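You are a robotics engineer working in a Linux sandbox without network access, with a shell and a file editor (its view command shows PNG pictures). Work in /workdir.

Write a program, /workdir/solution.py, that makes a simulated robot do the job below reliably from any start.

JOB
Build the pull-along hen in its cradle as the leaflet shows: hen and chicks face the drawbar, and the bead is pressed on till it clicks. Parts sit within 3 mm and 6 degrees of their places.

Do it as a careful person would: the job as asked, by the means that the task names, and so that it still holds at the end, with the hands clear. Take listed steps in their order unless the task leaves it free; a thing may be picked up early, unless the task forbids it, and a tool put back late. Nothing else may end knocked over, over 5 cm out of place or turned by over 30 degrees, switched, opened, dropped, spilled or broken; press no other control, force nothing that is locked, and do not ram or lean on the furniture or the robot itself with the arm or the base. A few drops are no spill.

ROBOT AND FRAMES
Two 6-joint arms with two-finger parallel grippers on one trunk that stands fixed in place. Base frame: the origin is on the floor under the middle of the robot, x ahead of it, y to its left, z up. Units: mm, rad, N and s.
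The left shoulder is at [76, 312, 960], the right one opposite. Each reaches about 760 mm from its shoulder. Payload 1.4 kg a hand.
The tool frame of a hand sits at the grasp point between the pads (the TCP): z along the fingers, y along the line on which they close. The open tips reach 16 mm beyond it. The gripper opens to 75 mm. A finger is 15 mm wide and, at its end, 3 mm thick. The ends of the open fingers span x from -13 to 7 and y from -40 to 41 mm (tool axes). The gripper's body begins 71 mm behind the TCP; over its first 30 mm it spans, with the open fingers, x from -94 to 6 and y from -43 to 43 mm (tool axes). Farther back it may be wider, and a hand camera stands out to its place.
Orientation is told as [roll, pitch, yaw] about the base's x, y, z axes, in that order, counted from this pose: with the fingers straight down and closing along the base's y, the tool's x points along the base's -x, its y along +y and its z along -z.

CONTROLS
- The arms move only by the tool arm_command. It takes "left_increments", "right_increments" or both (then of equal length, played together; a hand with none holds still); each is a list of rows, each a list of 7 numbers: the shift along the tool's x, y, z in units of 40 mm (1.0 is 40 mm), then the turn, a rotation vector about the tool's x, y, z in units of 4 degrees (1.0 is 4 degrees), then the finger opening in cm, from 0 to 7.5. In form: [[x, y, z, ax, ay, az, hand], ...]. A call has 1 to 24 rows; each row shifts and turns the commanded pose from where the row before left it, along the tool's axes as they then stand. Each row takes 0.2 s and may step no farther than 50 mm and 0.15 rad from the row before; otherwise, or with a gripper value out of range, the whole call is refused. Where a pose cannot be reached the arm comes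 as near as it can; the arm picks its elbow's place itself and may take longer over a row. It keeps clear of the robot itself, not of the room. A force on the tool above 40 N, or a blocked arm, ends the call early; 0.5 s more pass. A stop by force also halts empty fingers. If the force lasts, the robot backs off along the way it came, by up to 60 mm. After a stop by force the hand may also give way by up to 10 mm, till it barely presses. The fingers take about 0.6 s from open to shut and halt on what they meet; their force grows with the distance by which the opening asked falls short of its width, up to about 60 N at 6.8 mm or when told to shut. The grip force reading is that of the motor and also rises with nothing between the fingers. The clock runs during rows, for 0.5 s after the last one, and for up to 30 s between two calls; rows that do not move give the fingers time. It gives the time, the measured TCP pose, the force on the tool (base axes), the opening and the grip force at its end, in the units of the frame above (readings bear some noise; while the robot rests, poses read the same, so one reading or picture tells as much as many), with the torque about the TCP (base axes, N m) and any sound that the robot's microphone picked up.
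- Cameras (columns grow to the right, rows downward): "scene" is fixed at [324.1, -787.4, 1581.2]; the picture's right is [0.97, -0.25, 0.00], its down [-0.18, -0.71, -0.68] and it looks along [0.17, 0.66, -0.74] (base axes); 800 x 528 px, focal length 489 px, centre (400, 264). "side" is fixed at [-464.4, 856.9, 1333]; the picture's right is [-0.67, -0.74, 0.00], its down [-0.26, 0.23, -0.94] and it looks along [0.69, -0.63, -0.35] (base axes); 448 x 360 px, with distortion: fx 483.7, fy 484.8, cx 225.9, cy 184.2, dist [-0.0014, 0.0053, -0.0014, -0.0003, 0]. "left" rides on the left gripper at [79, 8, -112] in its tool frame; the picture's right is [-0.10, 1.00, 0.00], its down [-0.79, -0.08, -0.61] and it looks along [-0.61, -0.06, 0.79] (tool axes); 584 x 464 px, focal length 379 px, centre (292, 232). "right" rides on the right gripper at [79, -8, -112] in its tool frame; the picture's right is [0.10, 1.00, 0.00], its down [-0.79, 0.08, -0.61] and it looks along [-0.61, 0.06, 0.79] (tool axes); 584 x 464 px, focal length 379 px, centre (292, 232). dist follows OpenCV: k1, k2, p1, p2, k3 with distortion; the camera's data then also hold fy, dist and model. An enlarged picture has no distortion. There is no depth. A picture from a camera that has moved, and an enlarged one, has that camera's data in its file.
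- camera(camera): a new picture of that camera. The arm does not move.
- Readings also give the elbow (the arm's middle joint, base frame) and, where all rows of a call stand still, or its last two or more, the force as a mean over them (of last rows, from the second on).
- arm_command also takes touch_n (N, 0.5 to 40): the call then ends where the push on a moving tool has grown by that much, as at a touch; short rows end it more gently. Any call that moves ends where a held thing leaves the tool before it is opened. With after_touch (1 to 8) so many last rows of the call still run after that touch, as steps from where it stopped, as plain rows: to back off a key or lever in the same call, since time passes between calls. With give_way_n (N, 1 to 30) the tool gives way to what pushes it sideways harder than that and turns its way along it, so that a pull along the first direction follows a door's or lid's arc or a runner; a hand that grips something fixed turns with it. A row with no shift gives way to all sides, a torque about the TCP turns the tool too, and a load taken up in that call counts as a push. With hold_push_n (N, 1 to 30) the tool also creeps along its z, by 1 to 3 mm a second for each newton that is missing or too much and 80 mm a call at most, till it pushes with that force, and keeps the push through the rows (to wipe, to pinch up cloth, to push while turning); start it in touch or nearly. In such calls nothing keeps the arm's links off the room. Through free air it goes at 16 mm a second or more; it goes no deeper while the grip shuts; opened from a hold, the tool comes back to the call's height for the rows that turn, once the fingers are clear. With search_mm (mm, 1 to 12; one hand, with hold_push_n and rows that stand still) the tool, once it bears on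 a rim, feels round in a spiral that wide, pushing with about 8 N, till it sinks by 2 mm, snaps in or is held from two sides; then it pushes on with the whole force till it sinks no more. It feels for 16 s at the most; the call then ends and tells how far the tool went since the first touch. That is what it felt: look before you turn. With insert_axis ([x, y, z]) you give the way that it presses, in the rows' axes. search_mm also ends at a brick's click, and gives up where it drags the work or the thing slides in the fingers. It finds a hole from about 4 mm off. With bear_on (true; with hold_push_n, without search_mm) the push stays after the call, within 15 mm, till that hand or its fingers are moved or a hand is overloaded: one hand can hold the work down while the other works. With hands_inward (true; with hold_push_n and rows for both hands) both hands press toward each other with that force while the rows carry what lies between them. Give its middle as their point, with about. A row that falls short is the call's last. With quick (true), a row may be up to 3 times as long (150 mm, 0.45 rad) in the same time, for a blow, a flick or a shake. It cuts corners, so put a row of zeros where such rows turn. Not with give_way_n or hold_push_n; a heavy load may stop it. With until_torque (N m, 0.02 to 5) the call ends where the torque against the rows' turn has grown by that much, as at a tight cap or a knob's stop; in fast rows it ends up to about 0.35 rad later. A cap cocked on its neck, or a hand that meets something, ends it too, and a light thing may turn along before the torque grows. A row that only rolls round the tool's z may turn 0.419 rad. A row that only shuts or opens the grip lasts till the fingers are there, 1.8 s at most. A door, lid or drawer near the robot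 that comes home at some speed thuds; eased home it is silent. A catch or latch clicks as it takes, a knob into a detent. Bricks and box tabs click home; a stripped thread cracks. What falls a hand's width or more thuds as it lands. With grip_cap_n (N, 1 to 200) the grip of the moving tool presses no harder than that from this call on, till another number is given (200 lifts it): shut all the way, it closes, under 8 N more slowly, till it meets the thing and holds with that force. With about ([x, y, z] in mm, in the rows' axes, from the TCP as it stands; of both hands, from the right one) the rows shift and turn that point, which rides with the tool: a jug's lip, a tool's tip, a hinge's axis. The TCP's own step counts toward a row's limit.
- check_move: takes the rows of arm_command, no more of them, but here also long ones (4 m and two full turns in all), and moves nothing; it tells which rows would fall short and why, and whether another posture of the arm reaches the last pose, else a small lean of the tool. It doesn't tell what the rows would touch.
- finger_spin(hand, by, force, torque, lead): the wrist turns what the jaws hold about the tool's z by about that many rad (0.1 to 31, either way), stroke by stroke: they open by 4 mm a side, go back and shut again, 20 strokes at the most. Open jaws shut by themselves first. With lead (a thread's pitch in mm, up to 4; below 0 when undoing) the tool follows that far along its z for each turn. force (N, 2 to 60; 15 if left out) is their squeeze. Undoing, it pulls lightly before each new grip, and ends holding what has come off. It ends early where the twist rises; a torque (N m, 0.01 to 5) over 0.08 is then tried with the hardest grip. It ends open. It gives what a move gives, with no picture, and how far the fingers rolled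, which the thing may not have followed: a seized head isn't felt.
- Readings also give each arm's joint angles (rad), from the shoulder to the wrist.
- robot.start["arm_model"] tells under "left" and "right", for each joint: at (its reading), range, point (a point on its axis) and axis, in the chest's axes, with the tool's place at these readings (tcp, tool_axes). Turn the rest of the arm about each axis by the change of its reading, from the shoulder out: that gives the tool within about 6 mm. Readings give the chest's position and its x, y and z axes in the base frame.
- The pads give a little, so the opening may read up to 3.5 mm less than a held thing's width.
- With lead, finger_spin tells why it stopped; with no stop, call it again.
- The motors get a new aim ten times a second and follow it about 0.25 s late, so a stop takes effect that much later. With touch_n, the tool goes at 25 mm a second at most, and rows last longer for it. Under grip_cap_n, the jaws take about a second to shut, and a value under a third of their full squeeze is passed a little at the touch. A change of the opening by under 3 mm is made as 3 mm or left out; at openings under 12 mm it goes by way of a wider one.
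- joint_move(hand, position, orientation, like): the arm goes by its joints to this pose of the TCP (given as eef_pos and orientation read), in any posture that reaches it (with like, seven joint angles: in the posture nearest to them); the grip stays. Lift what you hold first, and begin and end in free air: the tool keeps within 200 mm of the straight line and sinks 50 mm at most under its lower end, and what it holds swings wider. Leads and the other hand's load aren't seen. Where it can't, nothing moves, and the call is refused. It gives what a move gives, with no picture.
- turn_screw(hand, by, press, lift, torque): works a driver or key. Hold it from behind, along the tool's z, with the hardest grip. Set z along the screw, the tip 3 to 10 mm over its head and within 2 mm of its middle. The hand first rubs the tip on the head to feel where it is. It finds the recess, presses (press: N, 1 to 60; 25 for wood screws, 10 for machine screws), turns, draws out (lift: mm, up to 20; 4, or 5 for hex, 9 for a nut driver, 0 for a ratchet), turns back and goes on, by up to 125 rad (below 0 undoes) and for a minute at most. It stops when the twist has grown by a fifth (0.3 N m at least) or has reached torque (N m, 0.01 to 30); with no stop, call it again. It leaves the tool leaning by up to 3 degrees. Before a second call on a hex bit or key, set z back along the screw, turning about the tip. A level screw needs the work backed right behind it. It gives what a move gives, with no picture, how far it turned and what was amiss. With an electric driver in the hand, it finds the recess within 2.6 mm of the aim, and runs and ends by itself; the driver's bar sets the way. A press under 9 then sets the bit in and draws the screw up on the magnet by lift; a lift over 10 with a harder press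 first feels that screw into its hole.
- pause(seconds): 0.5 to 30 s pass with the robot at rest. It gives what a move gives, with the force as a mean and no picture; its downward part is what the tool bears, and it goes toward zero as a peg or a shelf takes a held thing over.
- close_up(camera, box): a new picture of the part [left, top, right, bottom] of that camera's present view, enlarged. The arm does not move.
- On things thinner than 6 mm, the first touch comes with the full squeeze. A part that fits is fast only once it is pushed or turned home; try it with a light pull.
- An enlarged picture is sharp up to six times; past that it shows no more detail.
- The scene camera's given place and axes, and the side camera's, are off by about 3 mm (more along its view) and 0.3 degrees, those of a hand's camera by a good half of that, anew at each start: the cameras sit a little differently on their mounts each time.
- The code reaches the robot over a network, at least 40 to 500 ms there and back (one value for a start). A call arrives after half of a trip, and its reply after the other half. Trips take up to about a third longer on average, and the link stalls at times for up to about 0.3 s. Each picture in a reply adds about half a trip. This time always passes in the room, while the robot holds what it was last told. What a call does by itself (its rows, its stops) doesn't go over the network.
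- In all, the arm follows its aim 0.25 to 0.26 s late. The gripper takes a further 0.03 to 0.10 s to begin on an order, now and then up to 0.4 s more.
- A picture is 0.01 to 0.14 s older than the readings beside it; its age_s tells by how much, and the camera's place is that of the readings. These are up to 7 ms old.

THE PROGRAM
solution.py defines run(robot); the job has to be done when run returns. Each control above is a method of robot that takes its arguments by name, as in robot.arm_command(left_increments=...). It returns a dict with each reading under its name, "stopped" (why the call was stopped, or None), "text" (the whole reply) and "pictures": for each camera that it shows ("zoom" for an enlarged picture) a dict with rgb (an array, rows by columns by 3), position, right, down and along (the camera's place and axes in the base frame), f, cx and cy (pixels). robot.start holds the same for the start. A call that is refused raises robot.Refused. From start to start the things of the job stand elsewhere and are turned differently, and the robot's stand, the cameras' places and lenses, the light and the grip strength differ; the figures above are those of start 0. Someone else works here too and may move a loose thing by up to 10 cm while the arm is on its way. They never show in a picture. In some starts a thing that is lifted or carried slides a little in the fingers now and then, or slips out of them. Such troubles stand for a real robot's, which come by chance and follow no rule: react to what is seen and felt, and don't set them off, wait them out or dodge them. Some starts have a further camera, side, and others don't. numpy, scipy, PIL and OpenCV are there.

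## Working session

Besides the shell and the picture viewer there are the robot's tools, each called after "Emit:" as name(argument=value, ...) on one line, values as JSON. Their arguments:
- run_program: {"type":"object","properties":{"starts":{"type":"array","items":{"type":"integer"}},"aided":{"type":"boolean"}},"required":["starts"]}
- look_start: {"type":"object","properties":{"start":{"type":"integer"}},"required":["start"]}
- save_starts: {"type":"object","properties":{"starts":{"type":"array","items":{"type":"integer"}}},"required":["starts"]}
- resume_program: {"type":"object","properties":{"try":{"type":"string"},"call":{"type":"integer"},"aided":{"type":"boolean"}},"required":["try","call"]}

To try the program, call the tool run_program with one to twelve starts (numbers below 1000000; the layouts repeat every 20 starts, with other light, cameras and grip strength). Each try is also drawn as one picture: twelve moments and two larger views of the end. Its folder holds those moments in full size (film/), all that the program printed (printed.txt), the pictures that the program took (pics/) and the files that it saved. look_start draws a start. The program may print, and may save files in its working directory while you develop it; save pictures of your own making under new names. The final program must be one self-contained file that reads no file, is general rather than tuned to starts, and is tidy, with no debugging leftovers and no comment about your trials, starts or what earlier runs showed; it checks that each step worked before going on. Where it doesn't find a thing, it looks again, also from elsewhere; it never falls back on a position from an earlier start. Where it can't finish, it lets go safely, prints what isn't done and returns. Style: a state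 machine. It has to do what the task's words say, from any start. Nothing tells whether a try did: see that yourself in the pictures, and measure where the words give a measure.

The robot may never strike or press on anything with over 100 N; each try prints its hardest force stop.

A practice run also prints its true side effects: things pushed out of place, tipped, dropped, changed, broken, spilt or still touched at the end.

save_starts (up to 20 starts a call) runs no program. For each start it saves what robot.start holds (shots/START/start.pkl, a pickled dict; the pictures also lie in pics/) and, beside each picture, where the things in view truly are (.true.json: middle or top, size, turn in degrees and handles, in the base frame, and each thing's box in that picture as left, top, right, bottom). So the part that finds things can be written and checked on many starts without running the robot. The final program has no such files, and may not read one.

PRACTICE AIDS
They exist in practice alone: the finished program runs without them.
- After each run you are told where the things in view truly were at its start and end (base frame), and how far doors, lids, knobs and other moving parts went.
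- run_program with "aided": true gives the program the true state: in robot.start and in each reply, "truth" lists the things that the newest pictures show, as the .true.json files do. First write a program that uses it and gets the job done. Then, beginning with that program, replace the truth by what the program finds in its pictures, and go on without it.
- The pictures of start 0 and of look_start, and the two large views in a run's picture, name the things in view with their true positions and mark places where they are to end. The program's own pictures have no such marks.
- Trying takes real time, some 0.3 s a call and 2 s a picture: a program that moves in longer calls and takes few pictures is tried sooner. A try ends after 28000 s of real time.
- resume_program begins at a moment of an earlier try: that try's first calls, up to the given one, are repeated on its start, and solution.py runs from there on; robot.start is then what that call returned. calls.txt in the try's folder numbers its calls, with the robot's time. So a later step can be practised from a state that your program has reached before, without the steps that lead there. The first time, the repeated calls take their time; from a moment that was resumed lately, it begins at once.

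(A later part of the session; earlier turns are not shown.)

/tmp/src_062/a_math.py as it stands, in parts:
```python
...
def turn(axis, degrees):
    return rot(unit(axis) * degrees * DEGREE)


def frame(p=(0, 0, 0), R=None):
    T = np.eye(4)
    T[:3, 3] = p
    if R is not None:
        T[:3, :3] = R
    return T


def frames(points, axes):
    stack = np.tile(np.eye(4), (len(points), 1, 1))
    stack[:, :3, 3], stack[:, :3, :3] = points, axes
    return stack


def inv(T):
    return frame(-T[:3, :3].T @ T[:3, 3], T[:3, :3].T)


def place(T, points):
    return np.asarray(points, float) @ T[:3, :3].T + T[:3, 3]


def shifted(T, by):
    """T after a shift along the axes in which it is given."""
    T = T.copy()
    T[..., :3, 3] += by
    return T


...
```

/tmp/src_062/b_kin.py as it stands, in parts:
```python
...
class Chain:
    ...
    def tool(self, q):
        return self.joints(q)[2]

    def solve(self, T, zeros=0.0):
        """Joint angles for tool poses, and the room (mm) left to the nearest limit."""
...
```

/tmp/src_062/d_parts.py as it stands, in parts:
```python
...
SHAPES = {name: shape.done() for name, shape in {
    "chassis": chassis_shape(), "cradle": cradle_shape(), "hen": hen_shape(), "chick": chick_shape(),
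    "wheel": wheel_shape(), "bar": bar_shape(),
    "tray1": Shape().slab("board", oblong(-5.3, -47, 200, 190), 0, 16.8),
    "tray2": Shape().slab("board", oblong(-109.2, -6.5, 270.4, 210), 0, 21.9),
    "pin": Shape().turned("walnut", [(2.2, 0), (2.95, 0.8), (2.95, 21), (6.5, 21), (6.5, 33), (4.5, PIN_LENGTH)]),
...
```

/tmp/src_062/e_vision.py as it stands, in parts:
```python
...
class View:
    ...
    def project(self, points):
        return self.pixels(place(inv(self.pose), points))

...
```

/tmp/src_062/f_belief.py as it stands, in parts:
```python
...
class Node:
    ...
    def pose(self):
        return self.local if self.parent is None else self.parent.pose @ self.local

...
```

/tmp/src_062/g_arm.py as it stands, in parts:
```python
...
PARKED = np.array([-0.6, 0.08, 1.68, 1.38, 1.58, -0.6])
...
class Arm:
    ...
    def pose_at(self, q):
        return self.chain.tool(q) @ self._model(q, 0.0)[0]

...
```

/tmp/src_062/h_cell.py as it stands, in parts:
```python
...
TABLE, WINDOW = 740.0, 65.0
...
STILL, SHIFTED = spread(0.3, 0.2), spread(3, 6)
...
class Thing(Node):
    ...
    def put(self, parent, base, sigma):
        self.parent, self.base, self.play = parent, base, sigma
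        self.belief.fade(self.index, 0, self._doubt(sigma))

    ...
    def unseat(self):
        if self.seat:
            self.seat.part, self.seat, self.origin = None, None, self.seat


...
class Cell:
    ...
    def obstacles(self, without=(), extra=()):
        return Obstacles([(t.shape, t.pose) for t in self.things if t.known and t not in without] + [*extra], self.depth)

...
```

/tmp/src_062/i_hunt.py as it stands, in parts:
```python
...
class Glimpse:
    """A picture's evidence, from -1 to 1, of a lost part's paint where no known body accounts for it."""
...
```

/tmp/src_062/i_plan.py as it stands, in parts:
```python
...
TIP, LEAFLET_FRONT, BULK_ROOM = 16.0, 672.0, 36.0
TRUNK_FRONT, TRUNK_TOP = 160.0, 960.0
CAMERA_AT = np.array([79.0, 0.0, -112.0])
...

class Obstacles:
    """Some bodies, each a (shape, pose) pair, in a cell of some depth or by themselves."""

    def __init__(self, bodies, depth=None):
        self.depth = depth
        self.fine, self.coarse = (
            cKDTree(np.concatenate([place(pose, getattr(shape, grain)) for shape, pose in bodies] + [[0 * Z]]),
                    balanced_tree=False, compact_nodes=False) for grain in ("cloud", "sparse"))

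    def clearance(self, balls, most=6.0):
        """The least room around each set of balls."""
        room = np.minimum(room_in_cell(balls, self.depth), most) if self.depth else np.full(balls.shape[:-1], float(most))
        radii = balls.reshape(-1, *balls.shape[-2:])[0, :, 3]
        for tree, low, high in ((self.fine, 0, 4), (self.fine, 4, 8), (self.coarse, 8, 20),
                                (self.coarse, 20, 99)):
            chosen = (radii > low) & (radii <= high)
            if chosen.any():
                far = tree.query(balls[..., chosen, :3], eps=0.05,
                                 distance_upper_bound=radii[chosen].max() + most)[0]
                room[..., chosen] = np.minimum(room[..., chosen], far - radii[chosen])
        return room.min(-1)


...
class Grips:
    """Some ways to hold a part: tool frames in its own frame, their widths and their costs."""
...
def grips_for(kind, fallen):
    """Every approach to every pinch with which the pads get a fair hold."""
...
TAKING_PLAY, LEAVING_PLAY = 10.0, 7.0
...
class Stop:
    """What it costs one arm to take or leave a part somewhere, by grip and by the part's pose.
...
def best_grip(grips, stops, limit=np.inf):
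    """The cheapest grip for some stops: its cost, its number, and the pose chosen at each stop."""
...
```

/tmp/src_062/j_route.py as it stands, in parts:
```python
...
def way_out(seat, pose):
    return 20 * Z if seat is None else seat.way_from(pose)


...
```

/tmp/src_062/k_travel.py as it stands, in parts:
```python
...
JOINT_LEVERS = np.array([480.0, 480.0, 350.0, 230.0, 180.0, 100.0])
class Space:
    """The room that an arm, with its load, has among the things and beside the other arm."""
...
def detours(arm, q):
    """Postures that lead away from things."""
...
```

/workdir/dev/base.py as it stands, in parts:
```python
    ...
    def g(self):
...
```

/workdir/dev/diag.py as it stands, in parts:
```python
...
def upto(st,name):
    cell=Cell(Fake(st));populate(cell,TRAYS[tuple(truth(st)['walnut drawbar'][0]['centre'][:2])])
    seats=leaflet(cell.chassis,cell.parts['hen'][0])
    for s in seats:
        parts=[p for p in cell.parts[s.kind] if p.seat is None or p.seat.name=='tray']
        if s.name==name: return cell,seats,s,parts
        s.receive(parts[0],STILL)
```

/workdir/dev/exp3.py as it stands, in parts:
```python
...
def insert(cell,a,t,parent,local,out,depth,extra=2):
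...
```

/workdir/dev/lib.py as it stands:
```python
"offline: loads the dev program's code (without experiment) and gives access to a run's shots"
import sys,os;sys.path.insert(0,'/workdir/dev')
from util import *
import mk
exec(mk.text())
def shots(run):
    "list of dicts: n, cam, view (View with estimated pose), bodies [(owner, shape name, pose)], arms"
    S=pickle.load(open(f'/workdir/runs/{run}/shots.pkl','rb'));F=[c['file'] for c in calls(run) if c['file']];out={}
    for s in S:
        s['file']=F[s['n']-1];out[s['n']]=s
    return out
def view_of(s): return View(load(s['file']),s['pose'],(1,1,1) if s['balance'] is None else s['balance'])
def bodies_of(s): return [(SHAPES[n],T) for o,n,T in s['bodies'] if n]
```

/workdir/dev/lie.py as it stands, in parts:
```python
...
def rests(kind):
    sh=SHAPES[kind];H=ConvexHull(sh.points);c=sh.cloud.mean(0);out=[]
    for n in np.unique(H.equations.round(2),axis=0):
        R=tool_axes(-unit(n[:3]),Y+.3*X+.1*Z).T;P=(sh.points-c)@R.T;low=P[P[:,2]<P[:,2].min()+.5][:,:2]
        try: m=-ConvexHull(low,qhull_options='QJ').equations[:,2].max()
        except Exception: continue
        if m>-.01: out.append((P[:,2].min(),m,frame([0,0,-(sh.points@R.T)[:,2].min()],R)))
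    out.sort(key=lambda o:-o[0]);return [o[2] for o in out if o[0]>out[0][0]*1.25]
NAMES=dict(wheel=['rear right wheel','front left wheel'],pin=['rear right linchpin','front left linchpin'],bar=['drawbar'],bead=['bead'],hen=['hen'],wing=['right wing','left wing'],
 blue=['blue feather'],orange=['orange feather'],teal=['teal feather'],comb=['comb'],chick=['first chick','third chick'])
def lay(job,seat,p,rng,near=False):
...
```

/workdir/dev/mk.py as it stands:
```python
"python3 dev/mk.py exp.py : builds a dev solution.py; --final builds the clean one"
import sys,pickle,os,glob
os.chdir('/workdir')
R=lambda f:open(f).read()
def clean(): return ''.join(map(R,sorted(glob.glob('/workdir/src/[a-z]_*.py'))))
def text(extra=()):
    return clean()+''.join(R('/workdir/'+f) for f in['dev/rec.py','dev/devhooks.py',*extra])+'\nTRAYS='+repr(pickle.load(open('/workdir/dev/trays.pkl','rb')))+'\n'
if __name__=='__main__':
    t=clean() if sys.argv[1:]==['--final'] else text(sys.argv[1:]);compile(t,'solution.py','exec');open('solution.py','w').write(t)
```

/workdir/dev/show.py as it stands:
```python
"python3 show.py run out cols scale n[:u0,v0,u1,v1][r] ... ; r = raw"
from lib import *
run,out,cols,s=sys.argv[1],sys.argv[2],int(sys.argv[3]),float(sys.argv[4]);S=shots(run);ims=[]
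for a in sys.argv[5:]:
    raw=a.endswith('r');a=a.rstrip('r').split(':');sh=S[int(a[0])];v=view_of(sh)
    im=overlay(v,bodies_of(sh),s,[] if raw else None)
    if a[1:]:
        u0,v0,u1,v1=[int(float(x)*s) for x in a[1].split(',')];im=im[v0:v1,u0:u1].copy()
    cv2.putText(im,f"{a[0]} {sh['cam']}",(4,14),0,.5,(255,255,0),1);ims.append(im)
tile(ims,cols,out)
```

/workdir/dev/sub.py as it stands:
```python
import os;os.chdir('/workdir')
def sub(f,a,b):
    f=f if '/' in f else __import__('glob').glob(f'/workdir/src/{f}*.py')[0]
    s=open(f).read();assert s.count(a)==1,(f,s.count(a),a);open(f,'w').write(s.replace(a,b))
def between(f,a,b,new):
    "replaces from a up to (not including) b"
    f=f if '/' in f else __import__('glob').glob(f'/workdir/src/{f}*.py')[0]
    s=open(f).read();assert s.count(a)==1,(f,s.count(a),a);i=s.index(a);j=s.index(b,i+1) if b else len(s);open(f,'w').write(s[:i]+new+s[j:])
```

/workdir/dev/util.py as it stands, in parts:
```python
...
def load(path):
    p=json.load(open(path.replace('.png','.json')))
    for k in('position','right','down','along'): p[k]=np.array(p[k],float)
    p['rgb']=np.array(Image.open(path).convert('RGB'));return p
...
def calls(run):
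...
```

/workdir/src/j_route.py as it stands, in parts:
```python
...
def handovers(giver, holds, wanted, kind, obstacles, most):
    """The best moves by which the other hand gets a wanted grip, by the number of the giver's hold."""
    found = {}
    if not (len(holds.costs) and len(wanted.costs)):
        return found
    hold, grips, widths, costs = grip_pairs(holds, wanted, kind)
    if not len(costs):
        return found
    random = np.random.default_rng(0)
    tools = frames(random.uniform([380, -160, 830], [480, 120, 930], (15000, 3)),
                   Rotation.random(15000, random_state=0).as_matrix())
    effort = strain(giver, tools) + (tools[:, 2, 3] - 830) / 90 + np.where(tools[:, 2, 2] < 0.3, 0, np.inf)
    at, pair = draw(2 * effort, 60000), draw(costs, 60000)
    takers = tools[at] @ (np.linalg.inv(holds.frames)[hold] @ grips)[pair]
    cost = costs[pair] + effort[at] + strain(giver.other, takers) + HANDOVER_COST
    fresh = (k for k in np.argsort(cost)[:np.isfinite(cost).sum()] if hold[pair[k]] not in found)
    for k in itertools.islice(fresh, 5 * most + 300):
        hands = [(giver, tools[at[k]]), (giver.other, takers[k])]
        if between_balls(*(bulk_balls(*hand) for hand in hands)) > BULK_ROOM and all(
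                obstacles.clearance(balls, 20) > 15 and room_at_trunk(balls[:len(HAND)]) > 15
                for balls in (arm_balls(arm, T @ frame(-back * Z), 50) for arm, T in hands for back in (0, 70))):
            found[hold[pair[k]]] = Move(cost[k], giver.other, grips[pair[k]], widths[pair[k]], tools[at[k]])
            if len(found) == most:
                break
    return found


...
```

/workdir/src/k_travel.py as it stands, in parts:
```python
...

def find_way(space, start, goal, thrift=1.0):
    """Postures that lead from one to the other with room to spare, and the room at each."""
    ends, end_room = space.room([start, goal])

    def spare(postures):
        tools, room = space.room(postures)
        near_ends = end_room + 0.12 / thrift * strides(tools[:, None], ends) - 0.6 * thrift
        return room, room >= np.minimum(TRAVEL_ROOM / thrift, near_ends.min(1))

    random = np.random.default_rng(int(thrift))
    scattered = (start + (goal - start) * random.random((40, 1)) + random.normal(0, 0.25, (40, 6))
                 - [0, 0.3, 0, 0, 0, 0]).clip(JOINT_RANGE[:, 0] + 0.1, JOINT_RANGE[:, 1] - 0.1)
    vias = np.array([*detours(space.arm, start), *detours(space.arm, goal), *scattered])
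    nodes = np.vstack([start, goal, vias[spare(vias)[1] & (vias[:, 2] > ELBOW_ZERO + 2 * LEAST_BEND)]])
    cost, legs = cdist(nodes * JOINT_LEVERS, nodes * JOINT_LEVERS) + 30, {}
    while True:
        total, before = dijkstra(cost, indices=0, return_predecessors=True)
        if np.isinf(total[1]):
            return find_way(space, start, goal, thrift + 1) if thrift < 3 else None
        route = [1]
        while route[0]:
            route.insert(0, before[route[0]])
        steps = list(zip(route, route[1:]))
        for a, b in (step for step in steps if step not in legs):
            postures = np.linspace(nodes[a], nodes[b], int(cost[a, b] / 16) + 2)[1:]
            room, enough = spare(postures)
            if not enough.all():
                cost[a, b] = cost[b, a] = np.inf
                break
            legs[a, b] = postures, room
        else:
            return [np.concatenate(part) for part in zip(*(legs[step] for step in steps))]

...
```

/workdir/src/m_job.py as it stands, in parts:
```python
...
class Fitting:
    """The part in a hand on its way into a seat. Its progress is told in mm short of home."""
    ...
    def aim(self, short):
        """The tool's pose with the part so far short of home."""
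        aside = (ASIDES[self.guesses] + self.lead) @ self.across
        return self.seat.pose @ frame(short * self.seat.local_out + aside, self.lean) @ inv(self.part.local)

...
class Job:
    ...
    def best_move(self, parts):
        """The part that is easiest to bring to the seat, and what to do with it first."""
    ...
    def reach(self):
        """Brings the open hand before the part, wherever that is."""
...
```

```bash
cd /workdir && dev/v 063_start52 644 700 | cut -c1-200 | head -40; echo; grep "TRUE STUDY pin" runs/063_start52/log.txt | cut -c1-170 | sed -n 3,12p; echo; grep "TRUE STUDY comb" runs/063_start49/log.txt | cut -c1-200;  echo; dev/v 063_start53 735 850 | grep -v "^= \(choose\|recover\)" | cut -c1-170 | head -50; grep -h "SLIDE: the .* arm was" runs/063_*/log.txt | cut -c1-220
```

```text
= route 644 p238
 -> drawbar left cost 0.8 put drawbar [0 0 0 0 0 0]
= approach 644 p238
TRUE DROP drawbar from [567. 269. 832.] gap 0.0
APPROACH: let go in practice
= recover 647 p238
= search 649 p238
TRUE STUDY bar [506. 284. 755.] pic 246 -> [515. 299. 745.] up [0 0 -1.] sure 1.2 rival 0.5 cpu 4
TRUE FOUND bar [515. 299. 745.] up [0 0 -1.] None
= choose 663 p246
 -> drawbar left cost 23.8 grip w 26.9 dir [0 -0.1 -0.9]
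= reach 663 p246
= grasp 669 p247
GRASP: the left hand has met something
= recover 674 p248
= choose 676 p248
 -> drawbar left cost 25.4 grip w 26.1 dir [0 0 -1.]
= reach 676 p248
= grasp 678 p249
GRASP: the left hand has met something
= recover 681 p250
= choose 683 p250
 -> drawbar left cost 28.4 grip w 26.1 dir [0 0 -1.]
= reach 683 p250
= grasp 685 p251
GRASP: the left hand has met something
= recover 688 p252
= choose 690 p252
 -> drawbar left cost 29.6 grip w 27.1 dir [0 0 -1.]
= reach 690 p252
= grasp 694 p253
GRASP: the left hand has met something
= recover 698 p254
= choose 700 p254
 -> drawbar left cost 30.2 grip w 25.3 dir [0 0 -1.]
= reach 700 p254

TRUE STUDY pin  [806. 128. 755.] pic 132 -> [804. 130. 761.] up [-0.4  -0.41 -0.82] sure -0.08 rival 4.26 cpu 5
TRUE STUDY pin  [ 590. -120.  759.] pic 147 -> [ 590. -101.  760.] up [-0.6   0.73  0.32] sure -0.01 rival 0.86 cpu 3
TRUE STUDY pin  [ 590. -164.  795.] pic 151 -> [ 595. -171.  776.] up [-0.02 -0.61  0.8 ] sure 0.00 rival 9.68 cpu 4
TRUE STUDY pin  [514.  44. 759.] pic 158 -> [503.  28. 773.] up [-0.27  0.64  0.72] sure 0.00 rival 0.45 cpu 3
TRUE STUDY pin  [ 502. -164.  787.] pic 163 -> [ 512. -167.  779.] up [-0.19  0.88  0.44] sure 0.20 rival 0.83 cpu 4
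TRUE STUDY pin  [ 594. -112.  755.] pic 178 -> [ 590. -112.  752.] up [-0.31  0.75 -0.59] sure 0.12 rival 0.80 cpu 4
TRUE STUDY pin  [594. -84. 755.] pic 183 -> [586. -99. 750.] up [-0.14 -0.83  0.54] sure 0.00 rival 0.74 cpu 4
TRUE STUDY pin  [ 318. -520.  747.] pic 191 -> [ 319. -519.  744.] up [-0.73  0.67  0.12] sure -0.76 rival 1.79 cpu 3
TRUE STUDY pin  [ 618. -220.  747.] pic 194 -> [ 598. -228.  747.] up [ 0.32 -0.79  0.53] sure 0.00 rival 0.50 cpu 3
TRUE STUDY pin  [594. -36. 767.] pic 202 -> [587. -37. 762.] up [-0.39  0.9   0.19] sure 0.48 rival 0.63 cpu 6

TRUE STUDY comb  [ 642. -300.  751.] pic 504 -> [ 641. -307.  745.] up [-1.  0.  0.] sure 1.22 rival 0.94 cpu 5
TRUE STUDY comb held [ 639. -306.  767.] pic 510 -> [ 640. -306.  766.] up [-1.    0.01  0.01] sure 1.25 rival 0.94 moved [ 0.64 -0.57 -0.33 -0.43 -0.08 -0.11] cpu 4

 -> bead right cost 18.8 grip w 22.2 dir [0 0.6 -0.7]
= reach 739 p236
= grasp 744 p237
GRASP: the bead is not held as planned
 -> bead right cost 20.5 grip w 22.2 dir [0 0.6 -0.7]
= reach 752 p238
REACH: the bead is not where it was
= search 755 p239
TRUE STUDY bead [498. 116. 755.] pic 247 -> [496. 115. 752.] up [-1. 0 0] sure 0.9 rival 0.8 cpu 12
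TRUE FOUND bead [496. 115. 752.] up [-1. 0 0] None
= slide 768 p247
= search 777 p248
TRUE STUDY bead [494. 152. 755.] pic 256 -> [494. 146. 752.] up [-1. 0 0] sure 1.3 rival 0.7 cpu 8
TRUE FOUND bead [494. 146. 752.] up [-1. 0 0] None
 -> bead right cost 32.5 grip w 22.2 dir [0 0.6 -0.7]
= reach 791 p256
= grasp 795 p257
 in hand [0 0 0 0 0 0] gap 19.7 width 22.2
= examine 804 p259
TRUE STUDY bead held [492. 147. 775.] pic 263 -> [493. 148. 772.] up [-0.2 -0.5 0.7] sure 0.5 rival 0.8 moved [10.0 2.5 3.2 4.1 -46.0 -0.5] cpu 12
= route 811 p265
 -> bead right cost 0.8 put bead [0 0 0 0 0 -132.]
= approach 811 p265
APPROACH: the left arm was stopped: stopped in row 1 (right hand): the held thing left the tool; the commanded pose is now the measured one
= search 815 p265
SEARCH: the bead is nowhere to be seen
TRUE FAILED bead
 -> hen right cost 2.3 grip w 49.1 dir [0.8 0 -0.5]
= reach 843 p280
= grasp 849 p281
 in hand [0.2 -0.3 -0.4 -1.5 -0.4 -1.8] gap 48.2 width 49.1
SLIDE: the right arm was stopped: stopped in row 3 (right hand): the arm was blocked (forearm on something outside); the commanded pose is now the measured one
SLIDE: the right arm was stopped: stopped in row 8 (right hand): the arm was blocked (forearm on something outside); the commanded pose is now the measured one
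SLIDE: the right arm was stopped: stopped in row 8 (right hand): the arm was blocked (forearm on something outside); the commanded pose is now the measured one
SLIDE: the right arm was stopped: too near the robot
SLIDE: the right arm was stopped: too near the robot
```

```bash
cd /workdir/dev && rm -f /tmp/a.png && python3 show.py 063_start52 /tmp/a.png 3 0.7 124 125 126 244 245 248; python3 - <<'EOF'
import pickle
L=pickle.load(open('/workdir/runs/063_start52/calls.pkl','rb'))
for i in range(669,682):
    n,kw,r=L[i][:3]
    if n=='arm_command': print(i,len(kw.get('left_increments',[])),r['left_eef_pos'],r['left_ft_force'],r['left_finger_gap'],r['left_joint angles'])
EOF
grep "TRUE STUDY pin" ../runs/063_start52/log.txt | cut -c1-170 | sed -n 1,3p; grep "== search" ../runs/063_start52/log.txt | sed -n 2,3p
```

```text
669 4 [514.0, 286.2, 790.9] [-5.6, -1.0, 0.2] 36.6 [-0.096, 0.96, 0.0, 1.199, 0.998, 1.463, 1.122]
670 3 [513.1, 283.5, 781.6] [1.3, 0.1, 1.1] 36.6 [-0.091, 0.97, 0.0, 1.216, 0.97, 1.461, 1.122]
672 3 [513.1, 283.2, 774.9] [0.5, 3.2, 7.3] 36.4 [-0.089, 0.981, 0.0, 1.225, 0.949, 1.464, 1.122]
673 3 [512.4, 282.6, 772.8] [1.3, 4.3, 17.7] 36.4 [-0.093, 0.984, 0.0, 1.232, 0.942, 1.454, 1.124]
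674 3 [511.8, 282.6, 771.1] [-1.5, 6.3, 24.1] 36.2 [-0.093, 0.979, 0.0, 1.246, 0.927, 1.452, 1.122]
675 2 [512.5, 282.9, 773.4] [1.8, 3.5, 15.4] 36.4 [-0.094, 0.976, 0.0, 1.244, 0.93, 1.45, 1.122]
676 7 [513.7, 284.3, 796.8] [0.4, -0.4, -1.8] 36.6 [-0.094, 0.942, 0.0, 1.208, 1.0, 1.456, 1.122]
678 2 [518.1, 296.2, 785.9] [-4.1, -1.0, 0.2] 36.6 [-0.094, 0.949, 0.0, 1.223, 0.951, 1.524, 1.122]
680 4 [516.5, 294.5, 774.1] [-1.8, 0.4, 7.6] 36.4 [-0.096, 0.972, 0.0, 1.232, 0.927, 1.511, 1.121]
681 4 [516.1, 294.5, 771.7] [-0.7, 3.8, 19.9] 36.4 [-0.101, 0.976, 0.0, 1.239, 0.918, 1.497, 1.117]
TRUE STUDY pin  [ 434. -256.  755.] pic 91 -> [ 428. -271.  746.] up [ 1.    0.03 -0.01] sure 1.46 rival 0.55 cpu 3
TRUE STUDY pin held [ 430. -269.  766.] pic 98 -> [ 429. -270.  767.] up [ 1.    0.01 -0.  ] sure 1.30 rival 0.46 moved [ 1.46  0.82 -1.23  0.18  0.08  1.18] cpu 3
TRUE STUDY pin  [806. 128. 755.] pic 132 -> [804. 130. 761.] up [-0.4  -0.41 -0.82] sure -0.08 rival 4.26 cpu 5
== search [rear left linchpin] call 379 pic 124 cpu 134
== search [rear left linchpin] call 446 pic 166 cpu 163
```

View /tmp/a.png

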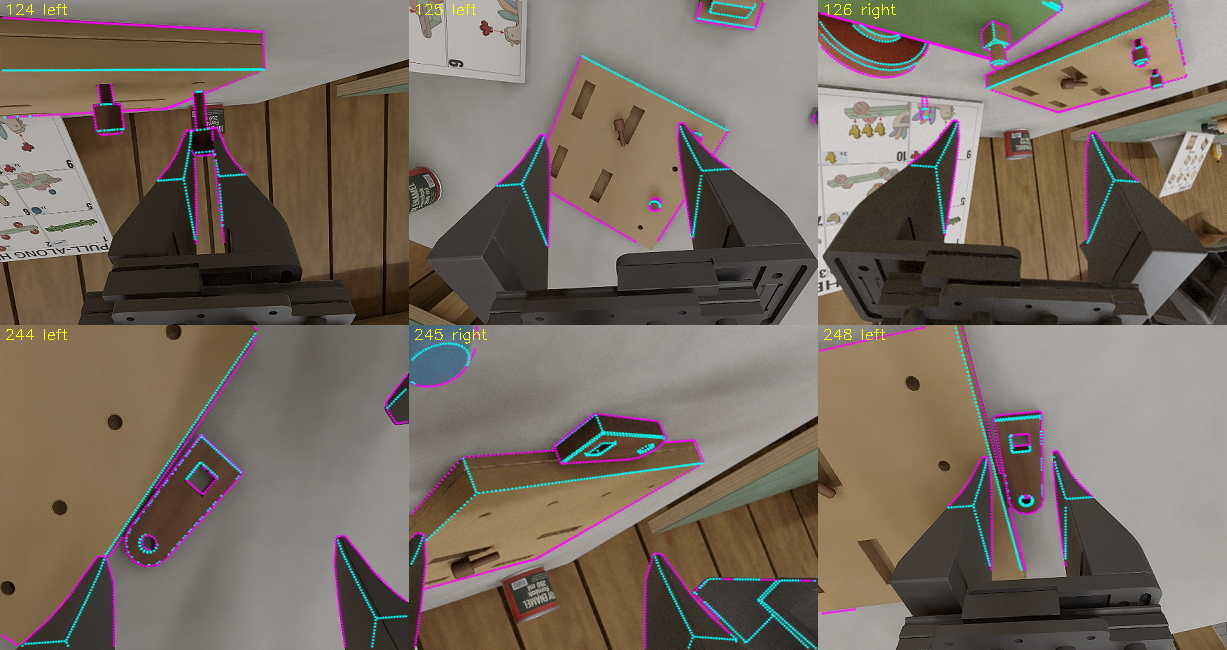

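```bash
cd /workdir/dev && cat > t61.py <<'EOF'
"map of the share of lying yaws that offer a grip"
from lie import *
for kind in sys.argv[1:]:
    job,seat,p=upto(7,NAMES[kind][-1]);cell=job.cell;p.unseat();p.handled=p.fallen=True
    obs=cell.obstacles([p]);g=grips_for(kind,True);g=Grips(g.frames[::2],g.widths[::2],g.costs[::2]);t0=time.time()
    ys=range(-330,211,30);print(kind,len(g.costs));print('    ',*[f'{y:4d}' for y in ys])
    for x in range(610,800,25):
        row=[]
        for y in ys:
            n=m=0
            for yaw in range(0,360,45):
                T=frame(R=turn(Z,yaw+x+y))@rests(kind)[0];T=shifted(T,np.r_[[x,y]-place(T,p.shape.middle)[:2],TABLE]);pts=place(T,p.shape.sparse)
                if obs.fine.query(pts[pts[:,2]>TABLE+3])[0].min()<2.5: continue
                obs.depth=max(672,pts[:,0].max()+12);n+=1
                m+=any(np.isfinite(best_grip(g,[Stop(a,g,T[None],0,20*Z,TAKING_PLAY,obs,.4)])[0]) for a in cell.arms.values())
            row.append(f'{round(9*m/n):4d}' if n else '   .')
        print(f'{x:4d}',*row,flush=True)
    print(round(time.time()-t0))
EOF
(python3 t61.py comb blue wing > /tmp/o1.txt &  python3 t61.py hen chick > /tmp/o2.txt; wait); cat /tmp/o1.txt /tmp/o2.txt
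```

```text
comb 2107
     -330 -300 -270 -240 -210 -180 -150 -120  -90  -60  -30    0   30   60   90  120  150  180  210
 610    9    9    3    0    0    0    0    0    0    0    0    0    0    0    0    .    0    0    0
 635    9    9    9    0    0    0    6    2    0    0    0    0    0    3    2    .    .    .    .
 660    9    9    9    8    2    3    1    1    0    0    0    0    0    9    8    .    .    .    .
 685    9    9    9    8    0    0    0    0    0    0    0    0    0    0    7    7    9    9    9
 710    7    9    0    1    0    0    0    0    0    0    0    0    0    0    0    2    2    8    9
 735    1    0    0    0    0    0    0    0    0    0    0    0    0    0    0    0    0    0    0
 760    0    0    0    0    0    0    0    0    0    0    0    0    0    0    0    0    0    0    0
 785    0    0    0    0    0    0    0    0    0    0    0    0    0    0    0    0    0    0    0
6
blue 1909
     -330 -300 -270 -240 -210 -180 -150 -120  -90  -60  -30    0   30   60   90  120  150  180  210
 610    9    4    2    0    0    0    0    0    0    0    0    0    2    0    0    .    0    0    0
 635    7    7    7    2    0    0    4    2    0    0    0    0    0    3    4    .    .    .    .
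 660    4    6    6    2    1    1    0    1    0    0    0    0    1    3    2    0    .    0    0
 685    3    4    3    2    0    0    0    0    0    0    0    0    0    1    2    2    3    4    6
 710    1    3    1    1    0    0    0    0    0    0    0    0    0    0    0    2    3    2    3
 735    1    0    1    0    0    0    0    0    0    0    0    0    0    0    0    0    1    0    1
 760    0    0    0    0    0    0    0    0    0    0    0    0    0    0    0    0    0    0    0
 785    0    0    0    0    0    0    0    0    0    0    0    0    0    0    0    0    0    0    0
4
wing 5385
     -330 -300 -270 -240 -210 -180 -150 -120  -90  -60  -30    0   30   60   90  120  150  180  210
 610    9    9    4    0    0    0    0    0    0    0    0    0    0    0    9    .    0    0    0
 635    9    9    6    0    1    2    1    4    0    0    0    0    0    2    9    .    .    .    .
 660    9    9    8    6    3    3    2    0    0    0    0    0    0    4    7    .    .    .    .
 685    7    8    6    4    1    0    0    0    0    0    0    0    0    0    6    7    7    9    8
 710    6    4    2    1    2    0    0    0    0    0    0    0    0    0    1    2    4    4    9
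 735    2    2    0    1    0    0    0    0    0    0    0    0    0    0    0    0    0    0    1
 760    0    1    0    0    0    0    0    0    0    0    0    0    0    0    0    0    0    0    0
 785    0    0    0    0    0    0    0    0    0    0    0    0    0    0    0    0    0    0    0
8
hen 1447
     -330 -300 -270 -240 -210 -180 -150 -120  -90  -60  -30    0   30   60   90  120  150  180  210
 610    0    .    .    .    .    .    .    .    .    .    .    .    .    .    .    .    .    .    .
 635    9    4    .    .    .    .    .    .    .    .    .    .    .    .    .    .    .    .    .
 660    6    5    4    0    0    0    0    2    2    0    0    0    0    9    4    .    .    .    .
 685    5    3    3    3    1    0    2    2    2    2    0    3    1    1    4    9    .    9    9
 710    2    2    2    4    2    2    2    2    1    1    2    1    1    3    2    7    6    5    5
 735    3    2    3    2    2    2    2    1    1    0    0    1    1    2    2    3    3    3    4
 760    1    1    1    2    2    1    0    1    0    0    0    0    1    2    2    2    3    3    3
 785    1    1    1    0    1    0    1    0    0    0    0    0    0    1    1    1    1    3    2
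13
chick 2034
     -330 -300 -270 -240 -210 -180 -150 -120  -90  -60  -30    0   30   60   90  120  150  180  210
 610    7    5    5    0    0    0    0    0    0    0    0    0    0    0    0    .    0    0    0
 635    6    7    6    0    1    1    0    0    0    0    0    0    0    3    6    .    .    .    .
 660    6    6    4    3    1    1    0    0    0    0    0    0    0    2    4    .    .    .    .
 685    4    4    2    3    0    1    0    1    0    0    0    0    1    0    2    4    3    4    4
 710    3    2    3    1    2    0    1    0    0    0    0    0    0    0    0    2    3    3    4
 735    2    2    2    3    2    0    0    0    0    0    0    0    0    0    0    0    1    1    3
 760    2    2    0    2    0    0    0    0    0    0    0    0    0    0    0    0    0    0    0
 785    0    0    0    0    0    0    0    0    0    0    0    0    0    0    0    0    0    0    0
5
```

```bash
cd /workdir && sed -n 1,75p src/i_hunt.py; grep -n -i -A4 "^COMB\b\|^COMB =" src/d_parts.py; grep -n '"comb"' src/d_parts.py; grep -n "PAINTS = " -A6 src/*.py; cd dev; rm -f /tmp/a.png; python3 show.py 063_start49 /tmp/a.png 3 0.7 502 503 508
```

```text
# ---------------------------------------------------------------- finding a part that lies anyhow

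VOXEL = 4.0
ABOVE_TABLE = np.array([[318.0, -660.0, TABLE + 3], [820.0, 480.0, TABLE + 112]])
CAMERA_DOUBT = np.diag(spread(2, 0.4) ** 2)
# The bead's outline hardly tells how it is turned.
BEAD_RESTS = [np.eye(3), turn(Y, 180)] + [turn(Z, yaw) @ turn(Y, 95) for yaw in range(0, 360, 20)]


def main_paints(shape):
    counts = np.bincount(shape.paints[shape.specks[1]])
    return np.argsort(-counts)[:np.sum(counts > 0.55 * counts.max())]


@lru_cache(None)
def slots(tray):
    """The dark mouths of a tray's slots."""
    shape, top = Shape(), SHAPES[tray].points[:, 2].max()
    for kind, at, _ in TRAY_LAYOUT[tray]:
        points = SHAPES[kind].cloud + at
        low, high = np.percentile(points[points[:, 2] < top - 1, :2], (0, 100), axis=0)
        shape.slab("walnut", oblong(*(low + high) / 2, *(high - low + 1)), top, top + 0.1, plain=True)
    return shape.done()


def widened(image, pixels):
    return cv2.dilate(image.astype(np.float32), np.ones((2 * round(pixels) + 1,) * 2, np.uint8))


def rather_than(colours, paint, rival):
    """How well the hues of a patch match its paint, leaving out lit ones that lean to a rival paint."""
    like, way = likeness(colours, paint), (PAINT_HUES[rival] - PAINT_HUES[paint])[:2]
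    if paint == rival or np.sum(like > 0.3) < 200:
        return like
    lean = colours[:, :2] @ way / (way @ way)
    lit = colours[:, 2] > 0.65 * np.median(colours[like > 0.3, 2]) * PAINT_HUES[rival, 2] / PAINT_HUES[paint, 2]
    return like * np.clip(1.6 - 2.4 * lit * (lean - np.median(lean[like > 0.3])), 0, 1)


class Glimpse:
    """A picture's evidence, from -1 to 1, of a lost part's paint where no known body accounts for it."""

    def __init__(self, view, bodies, shape):
        mouths = [(slots(tray), pose) for body, pose in bodies for tray in TRAY_LAYOUT if body is SHAPES[tray]]
        self.view, self.bodies, self.shape = view, bodies + mouths, shape
        self.backdrop = Drawing(view, self.bodies)
        self.scale = view.f / np.linalg.norm(view.on_level(view.centre[None], TABLE + 30) - view.pose[:3, 3])
        colour, painted = hues(cv2.blur(view.rgb, (3, 3))), self.backdrop.paints[self.backdrop.face]
        like = np.max([likeness(colour, paint) for paint in main_paints(shape)], 0)
        known = np.full(like.shape, 0.12)
        for paint in np.unique(painted[painted >= 0]):
            zone = widened(painted == paint, 2 * self.scale) > 0
            known[zone] = np.maximum(known[zone], rather_than(colour[zone], paint, main_paints(shape)[0]))
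        ground = view.on_level(np.indices(like.shape).reshape(2, -1).T[:, ::-1], TABLE).reshape(*like.shape, 3)
        beyond = np.any((ground < ABOVE_TABLE[0] - 9 * Z) | (ground > ABOVE_TABLE[1] + 80 * X), -1) & (painted < 0)
        self.odds = widened(-widened((known - like) / (like + known), 2), 2)
        self.odds[(beyond | (painted == PAINT_NAMES.index("dark"))) & (self.odds > 0)] *= 0.15

    def at(self, points, slack=0.0):
        """The evidence at some points or within some mm of them; none where they are hidden."""
        seen = place(inv(self.view.pose), points)
        pixels = self.view.pixels(seen).clip(-9, 9000).reshape(len(points), -1, 2).astype(np.float32)
        odds, nearness = (cv2.remap(widened(image, slack * self.scale), pixels, None, cv2.INTER_NEAREST).reshape(seen.shape[:-1])
                          for image in (self.odds, self.backdrop.nearness))
        return odds * (nearness * seen[..., 2] < 1) * (seen[..., 2] > NEAR)

    def overlaps(self, middle, clouds, shifts):
        """The evidence (mm^2) within the outlines of the part's turned clouds, at each shift from a point."""
        view, step, half, most = self.view, self.shape.radius / 10, 14, 10
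        to_camera = inv(view.pose)
        depth, centre = place(to_camera, middle)[2], view.project(middle)
        size = view.f * step / depth

20:COMB = [(13.6, 0), (19.2, 9.5), (17.3, 15.4), (12.3, 16.4), (7.2, 12.5), (5.3, 20.4), (0.3, 23.4), (-4.6, 20.4),
21-        (-6.7, 12.6), (-11.6, 16.5), (-16.6, 15.4), (-18.6, 9.4), (-13.4, 0)]
22-FEATHERS = {
23-    "teal": [(7.5, 0), (6.7, 15.2), (8.3, 31.3), (8.1, 41.5), (4.2, 51.6), (-2.9, 60.5), (-6.7, 60), (-11.2, 49.6),
24-             (-12.7, 39.4), (-10.7, 28.1), (-8, 17.1), (-7.3, 9.1), (-8, 0)],
133:    "comb": upright("red", COMB + tenon(11.9, 11.1), 4.9, 0.6),
src/c_shape.py:5:PAINTS = {
src/c_shape.py-6-    "green": (84, 120, 60), "red": (150, 38, 28), "walnut": (74, 44, 32),
src/c_shape.py-7-    "beech": (172, 122, 74), "birch": (160, 132, 88), "board": (150, 112, 64),
src/c_shape.py-8-    "teal": (32, 94, 73), "orange": (172, 78, 22), "blue": (42, 58, 116),
src/c_shape.py-9-    "yellow": (170, 138, 24), "bead": (52, 88, 118), "cradle": (140, 92, 54),
src/c_shape.py-10-    "dark": (36, 34, 34),
src/c_shape.py-11-}
```

View /tmp/a.png

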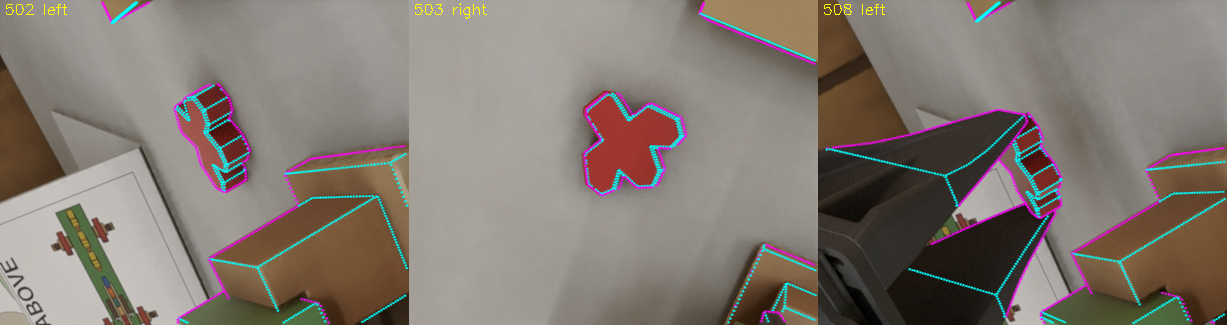

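```bash
cd /workdir && sed -n '/^class Poll/,/^class Finding/p' src/i_hunt.py; cd dev; cat > t62.py <<'EOF'
from lib import *
run,kind=sys.argv[1:3];at=np.array(eval(sys.argv[3]),float);S=shots(run);tiles=[]
for n in map(int,sys.argv[4:]):
    s=S[n];v=view_of(s);g=Glimpse(v,bodies_of(s),SHAPES[kind]);u,w=v.project(at).astype(int);r=int(45*g.scale)+5
    crop=lambda im:cv2.resize(im[max(w-r,0):w+r,max(u-r,0):u+r].astype(np.uint8),(260,260),interpolation=cv2.INTER_NEAREST)
    tiles.append(np.vstack([crop(np.clip(v.rgb,0,255)[...,::-1]),crop(np.repeat((127+127*g.odds)[...,None],3,2))]));print(n,s['cam'],v.rgb[w,u],g.scale)
cv2.imwrite('/tmp/a.png',np.hstack(tiles))
EOF
rm -f /tmp/a.png; python3 t62.py 063_start52 pin "(635,239,765)" 125 126 127
```

```text
class Poll:
    """What the glimpses from several places say of each spot above the table."""

    def __init__(self, shape, obstacles):
        self.spots = np.stack(np.meshgrid(*(np.arange(*span, VOXEL) for span in ABOVE_TABLE.T), indexing="ij"), -1)
        far = obstacles.coarse.query(self.spots, distance_upper_bound=min(shape.radius, 40))[0]
        self.shape, self.votes = shape, {}
        self.hope = 1.0 * (np.minimum(far, self.spots[..., 2] - TABLE) < shape.radius)

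    def add(self, glimpse):
        eye, votes = tuple(np.round(glimpse.view.pose[:3, 3] / 50)), glimpse.at(self.spots, 2).astype(np.float16)
        self.votes[eye] = np.where(votes == 0, self.votes.get(eye, votes), votes)

    def likeliest(self, count, near):
        """Some spots, not given before, where much of the part's paint is; those near a point count for more."""
        total = sum(np.minimum(votes, 1.2 * votes) for votes in map(np.float32, self.votes.values()))
        filled, size = np.clip(total / 1.2, 0, 1) ** 2, 0.35 * self.shape.radius
        skin = thinned(self.shape.cloud, VOXEL) - self.shape.middle
        whole = np.exp(-(skin ** 2).sum(1) / size ** 2 / 2).sum() / (2.5 * size / VOXEL) ** 3
        amount = gaussian_filter(filled, size / VOXEL, mode="constant", truncate=2.5) / whole
        amount /= 1 + (np.linalg.norm(self.spots - near, axis=-1) / 200) ** 2
        for _ in range(count):
            if (amount * self.hope).max() > 0.2:
                spot = self.spots.reshape(-1, 3)[(amount * self.hope).argmax()]
                self.hope[np.linalg.norm(self.spots - spot, axis=-1) < 0.6 * self.shape.radius + 15] *= 0.25
                yield spot


def rough_poses(kind, glimpses, middle, count):
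    """Frames at a part's middle, clearly unlike each other, in which its outline covers most evidence."""
    shape = SHAPES[kind]
    level = [turn(Z, yaw) @ turn(Y, tilt) for tilt in range(0, 360, 90) for yaw in range(0, 360, 10)]
    axes = np.concatenate([level, Rotation.random(1200 if kind in ROUND else 5000, random_state=0).as_matrix()])
    cloud = thinned(0.96 * (shape.cloud - shape.middle), shape.radius / 12)
    shifts = np.indices((11, 11, 11)).reshape(3, -1).T * shape.radius / 10 - shape.radius / 2
    scores = []
    for some in np.array_split(axes, len(axes) // 500):
        clouds = cloud @ np.swapaxes(some, 1, 2)
        sunk = TABLE - middle[2] - clouds[..., 2].min(1)[:, None] - shifts[:, 2] > 2 + shape.radius / 15
        scores.append(np.where(sunk, -np.inf, sum(glimpse.overlaps(middle, clouds, shifts) for glimpse in glimpses)))
    scores = np.concatenate(scores)
    best = scores.max(1)
    for _ in range(count):
        k = best.argmax()
        yield frame(middle + shifts[scores[k].argmax()], axes[k])
        twins = (axes[k] @ likenesses(kind)[:, :3, :3]).reshape(-1, 9)
        best[(axes.reshape(-1, 9) @ twins.T).max(1) > 1 + 2 * np.cos(35 * DEGREE)] = -np.inf


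class Finding:
125 left [76.42 51.52 34.02] 1.1173552955967108
126 right [74.58 48.78 35.44] 0.2819504609851747
127 scene [221.06 221.71 227.44] 1.1354200926542977
```

View /tmp/a.png

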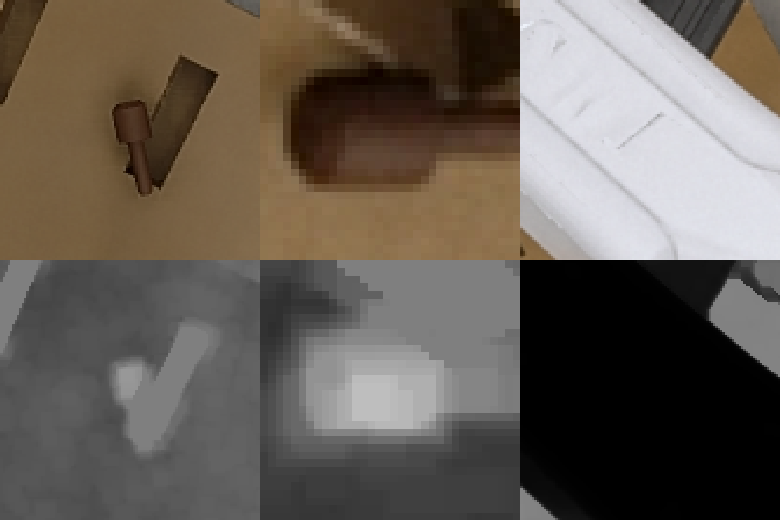

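```bash
cd /workdir && cat > /tmp/e4.py <<'EOF'
import sys;sys.path.insert(0,'/workdir/dev')
from sub import *
sub('/workdir/src/i_plan.py','''class Obstacles:
''','''def hazard(points):
    """How hard it is to get back a part that falls from there: off the table, behind the chassis, or from high up."""
    return np.interp(points[..., 0] - LANE, (-120, -30, 30, 150), (6, 0, 0, 4)) + np.maximum(points[..., 2] - 820, 0) / 50


class Obstacles:
''')
sub('/workdir/src/i_plan.py','TRUNK_FRONT, TRUNK_TOP = 160.0, 960.0','TRUNK_FRONT, TRUNK_TOP, LANE = 160.0, 960.0, 455.0')
sub('j_','(tools[:, 2, 3] - 830) / 90 +','hazard(tools[:, :3, 3]) / 2 +')
sub('k_','''def find_way(space, start, goal, thrift=1.0):''','''def lane(space, start, goal):
    """Postures between two others that hold the load over the free strip of table before the chassis."""
    tools = np.array([space.arm.pose_at(q) for q in np.linspace(start, goal, 7)])
    tools[:, 0, 3] += LANE - tools[:, 0] @ [*space.load.mean(0), 1]
    postures, room = space.arm.reach(np.concatenate([shifted(tools, (x, 0, z)) for x in (-15, 30) for z in (-25, 10, 45, 90)]))
    return postures[room > 2]


def find_way(space, start, goal, thrift=1.0):''')
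sub('k_','''    vias = np.array([*detours(space.arm, start), *detours(space.arm, goal), *scattered])
''','''    laden = len(space.load) > 0
    vias = np.array([*detours(space.arm, start), *detours(space.arm, goal), *scattered,
                     *(lane(space, start, goal) if laden else ())])
''')
sub('k_','''nodes * JOINT_LEVERS) + 30, {}
''','''nodes * JOINT_LEVERS) + 30, {}
    length = cost.copy()
    if laden:
        spots = np.array([place(space.arm.pose_at(q), space.load.mean(0)) for q in nodes])
        cost *= 1 + hazard(np.linspace(spots, spots[:, None], 7)).mean(0)
''')
sub('k_','int(cost[a, b] / 16)','int(length[a, b] / 16)')
EOF
python3 /tmp/e4.py; cd dev; cat > t63.py <<'EOF'
"carrying ways, offline"
from t18 import *
for st in map(int,sys.argv[1:]):
  for name in ['rear right wheel','front left wheel','front right linchpin','drawbar','hen','right wing','blue feather','comb','first chick','third chick']:
    job,seat,p=upto(st,name);cell=job.cell
    for a in cell.arms.values(): a.q=PARKED;a.read=a.chain.tool(a.q)
    p,m=job.best_move([p])
    if not p: continue
    a=m.arm;T=shifted(p.pose@m.grip,way_out(p.seat,p.pose));a.q=a.solve(T)[0];a.read=a.chain.tool(a.q);a.gap=m.width-1.5;p.unseat();p.put(a,inv(m.grip),STILL)
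    p,m=job.best_move([p])
    if not p: continue
    goal=m.meeting if m.grip is not None else (lambda f:f.aim(f.hover))(Fitting(cell,p,m))
    t=time.time();sp=Space(cell,a);w=find_way(sp,a.q,a.solve(goal)[0]);t=time.time()-t
    P=np.array([place(a.pose_at(q),sp.load.mean(0)) for q in [a.q,*w[0]]])
    print(st,name,len(P),f't {t:.1f}',*[str(x.astype(int)) for x in P[np.linspace(0,len(P)-1,7).astype(int)]])
EOF
python3 t63.py 15 7
```

```text
15 rear right wheel 65 t 6.8 [572 272 788] [524 223 817] [480 153 822] [444  40 796] [448 -51 795] [ 443 -146  793] [ 459 -209  785]
15 front left wheel 34 t 0.9 [621 165 789] [585 142 800] [540 120 813] [501 108 823] [474  67 820] [455  20 811] [459   6 785]
15 front right linchpin 51 t 5.8 [483 218 786] [489 214 827] [530 180 831] [567 137 833] [591  95 832] [605  53 829] [610   6 823]
15 drawbar 44 t 3.1 [403 295 764] [439 273 782] [470 206 800] [485 129 820] [494  70 835] [522  69 832] [548  70 826]
15 hen 43 t 36.2 [ 716 -460  834] [ 698 -452  914] [ 678 -414  960] [ 670 -306  932] [ 645 -204  908] [ 604 -111  887] [549 -29 869]
15 right wing 50 t 6.5 [ 567 -441  784] [ 551 -431  801] [ 547 -352  819] [ 526 -266  837] [ 492 -185  848] [473 -88 833] [422  11 827]
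15 blue feather 97 t 3.5 [ 635 -521  798] [ 554 -558  845] [ 472 -538  844] [ 441 -466  804] [ 477 -343  822] [ 514 -195  880] [549 -91 911]
15 comb 72 t 4.6 [ 573 -377  784] [ 523 -338  830] [ 493 -270  852] [ 491 -149  857] [495 -60 898] [489   6 950] [549   4 941]
15 first chick 30 t 1.8 [ 503 -373  795] [ 498 -335  820] [ 485 -288  850] [ 487 -246  865] [ 516 -202  859] [ 539 -153  855] [ 548 -149  830]
15 third chick 27 t 1.1 [ 490 -509  795] [ 493 -467  818] [ 491 -427  840] [ 481 -378  867] [ 500 -342  862] [ 524 -302  848] [ 548 -247  830]
7 rear right wheel 54 t 8.8 [544 253 788] [510 205 817] [498 136 834] [509  30 836] [494 -79 835] [ 452 -186  831] [ 459 -209  785]
7 front left wheel 34 t 1.3 [620 163 789] [583 139 802] [536 118 816] [495 106 828] [469  58 813] [445  14 797] [459   6 785]
7 front right linchpin 65 t 7.9 [473 177 786] [449 112 807] [442  47 823] [463  -1 843] [519  -7 869] [571   0 896] [610   6 823]
7 drawbar 50 t 2.7 [385 304 764] [426 271 784] [460 218 802] [481 149 819] [485  71 835] [518  69 832] [548  70 826]
7 hen 75 t 23.0 [ 626 -485  834] [ 584 -361  876] [ 512 -269  917] [ 471 -171  882] [448 -87 836] [498 -47 867] [549 -29 869]
7 right wing 53 t 5.7 [ 475 -482  784] [ 457 -469  804] [ 447 -427  800] [ 455 -350  792] [ 458 -255  785] [ 441 -151  791] [427 -40 830]
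7 blue feather 80 t 2.3 [ 551 -554  798] [ 484 -555  806] [ 506 -459  813] [ 503 -365  820] [ 478 -282  827] [ 485 -172  924] [549 -91 911]
7 comb 67 t 4.2 [ 475 -417  784] [ 486 -329  824] [ 492 -229  844] [ 491 -131  867] [497 -54 912] [495   6 950] [549   4 941]
7 first chick 41 t 5.0 [ 404 -421  795] [ 442 -368  806] [ 475 -295  821] [ 486 -230  851] [ 498 -198  863] [ 526 -175  848] [ 548 -149  830]
7 third chick 31 t 1.4 [ 406 -557  795] [ 440 -512  818] [ 468 -462  840] [ 491 -410  856] [ 517 -360  848] [ 536 -305  839] [ 548 -247  830]
```

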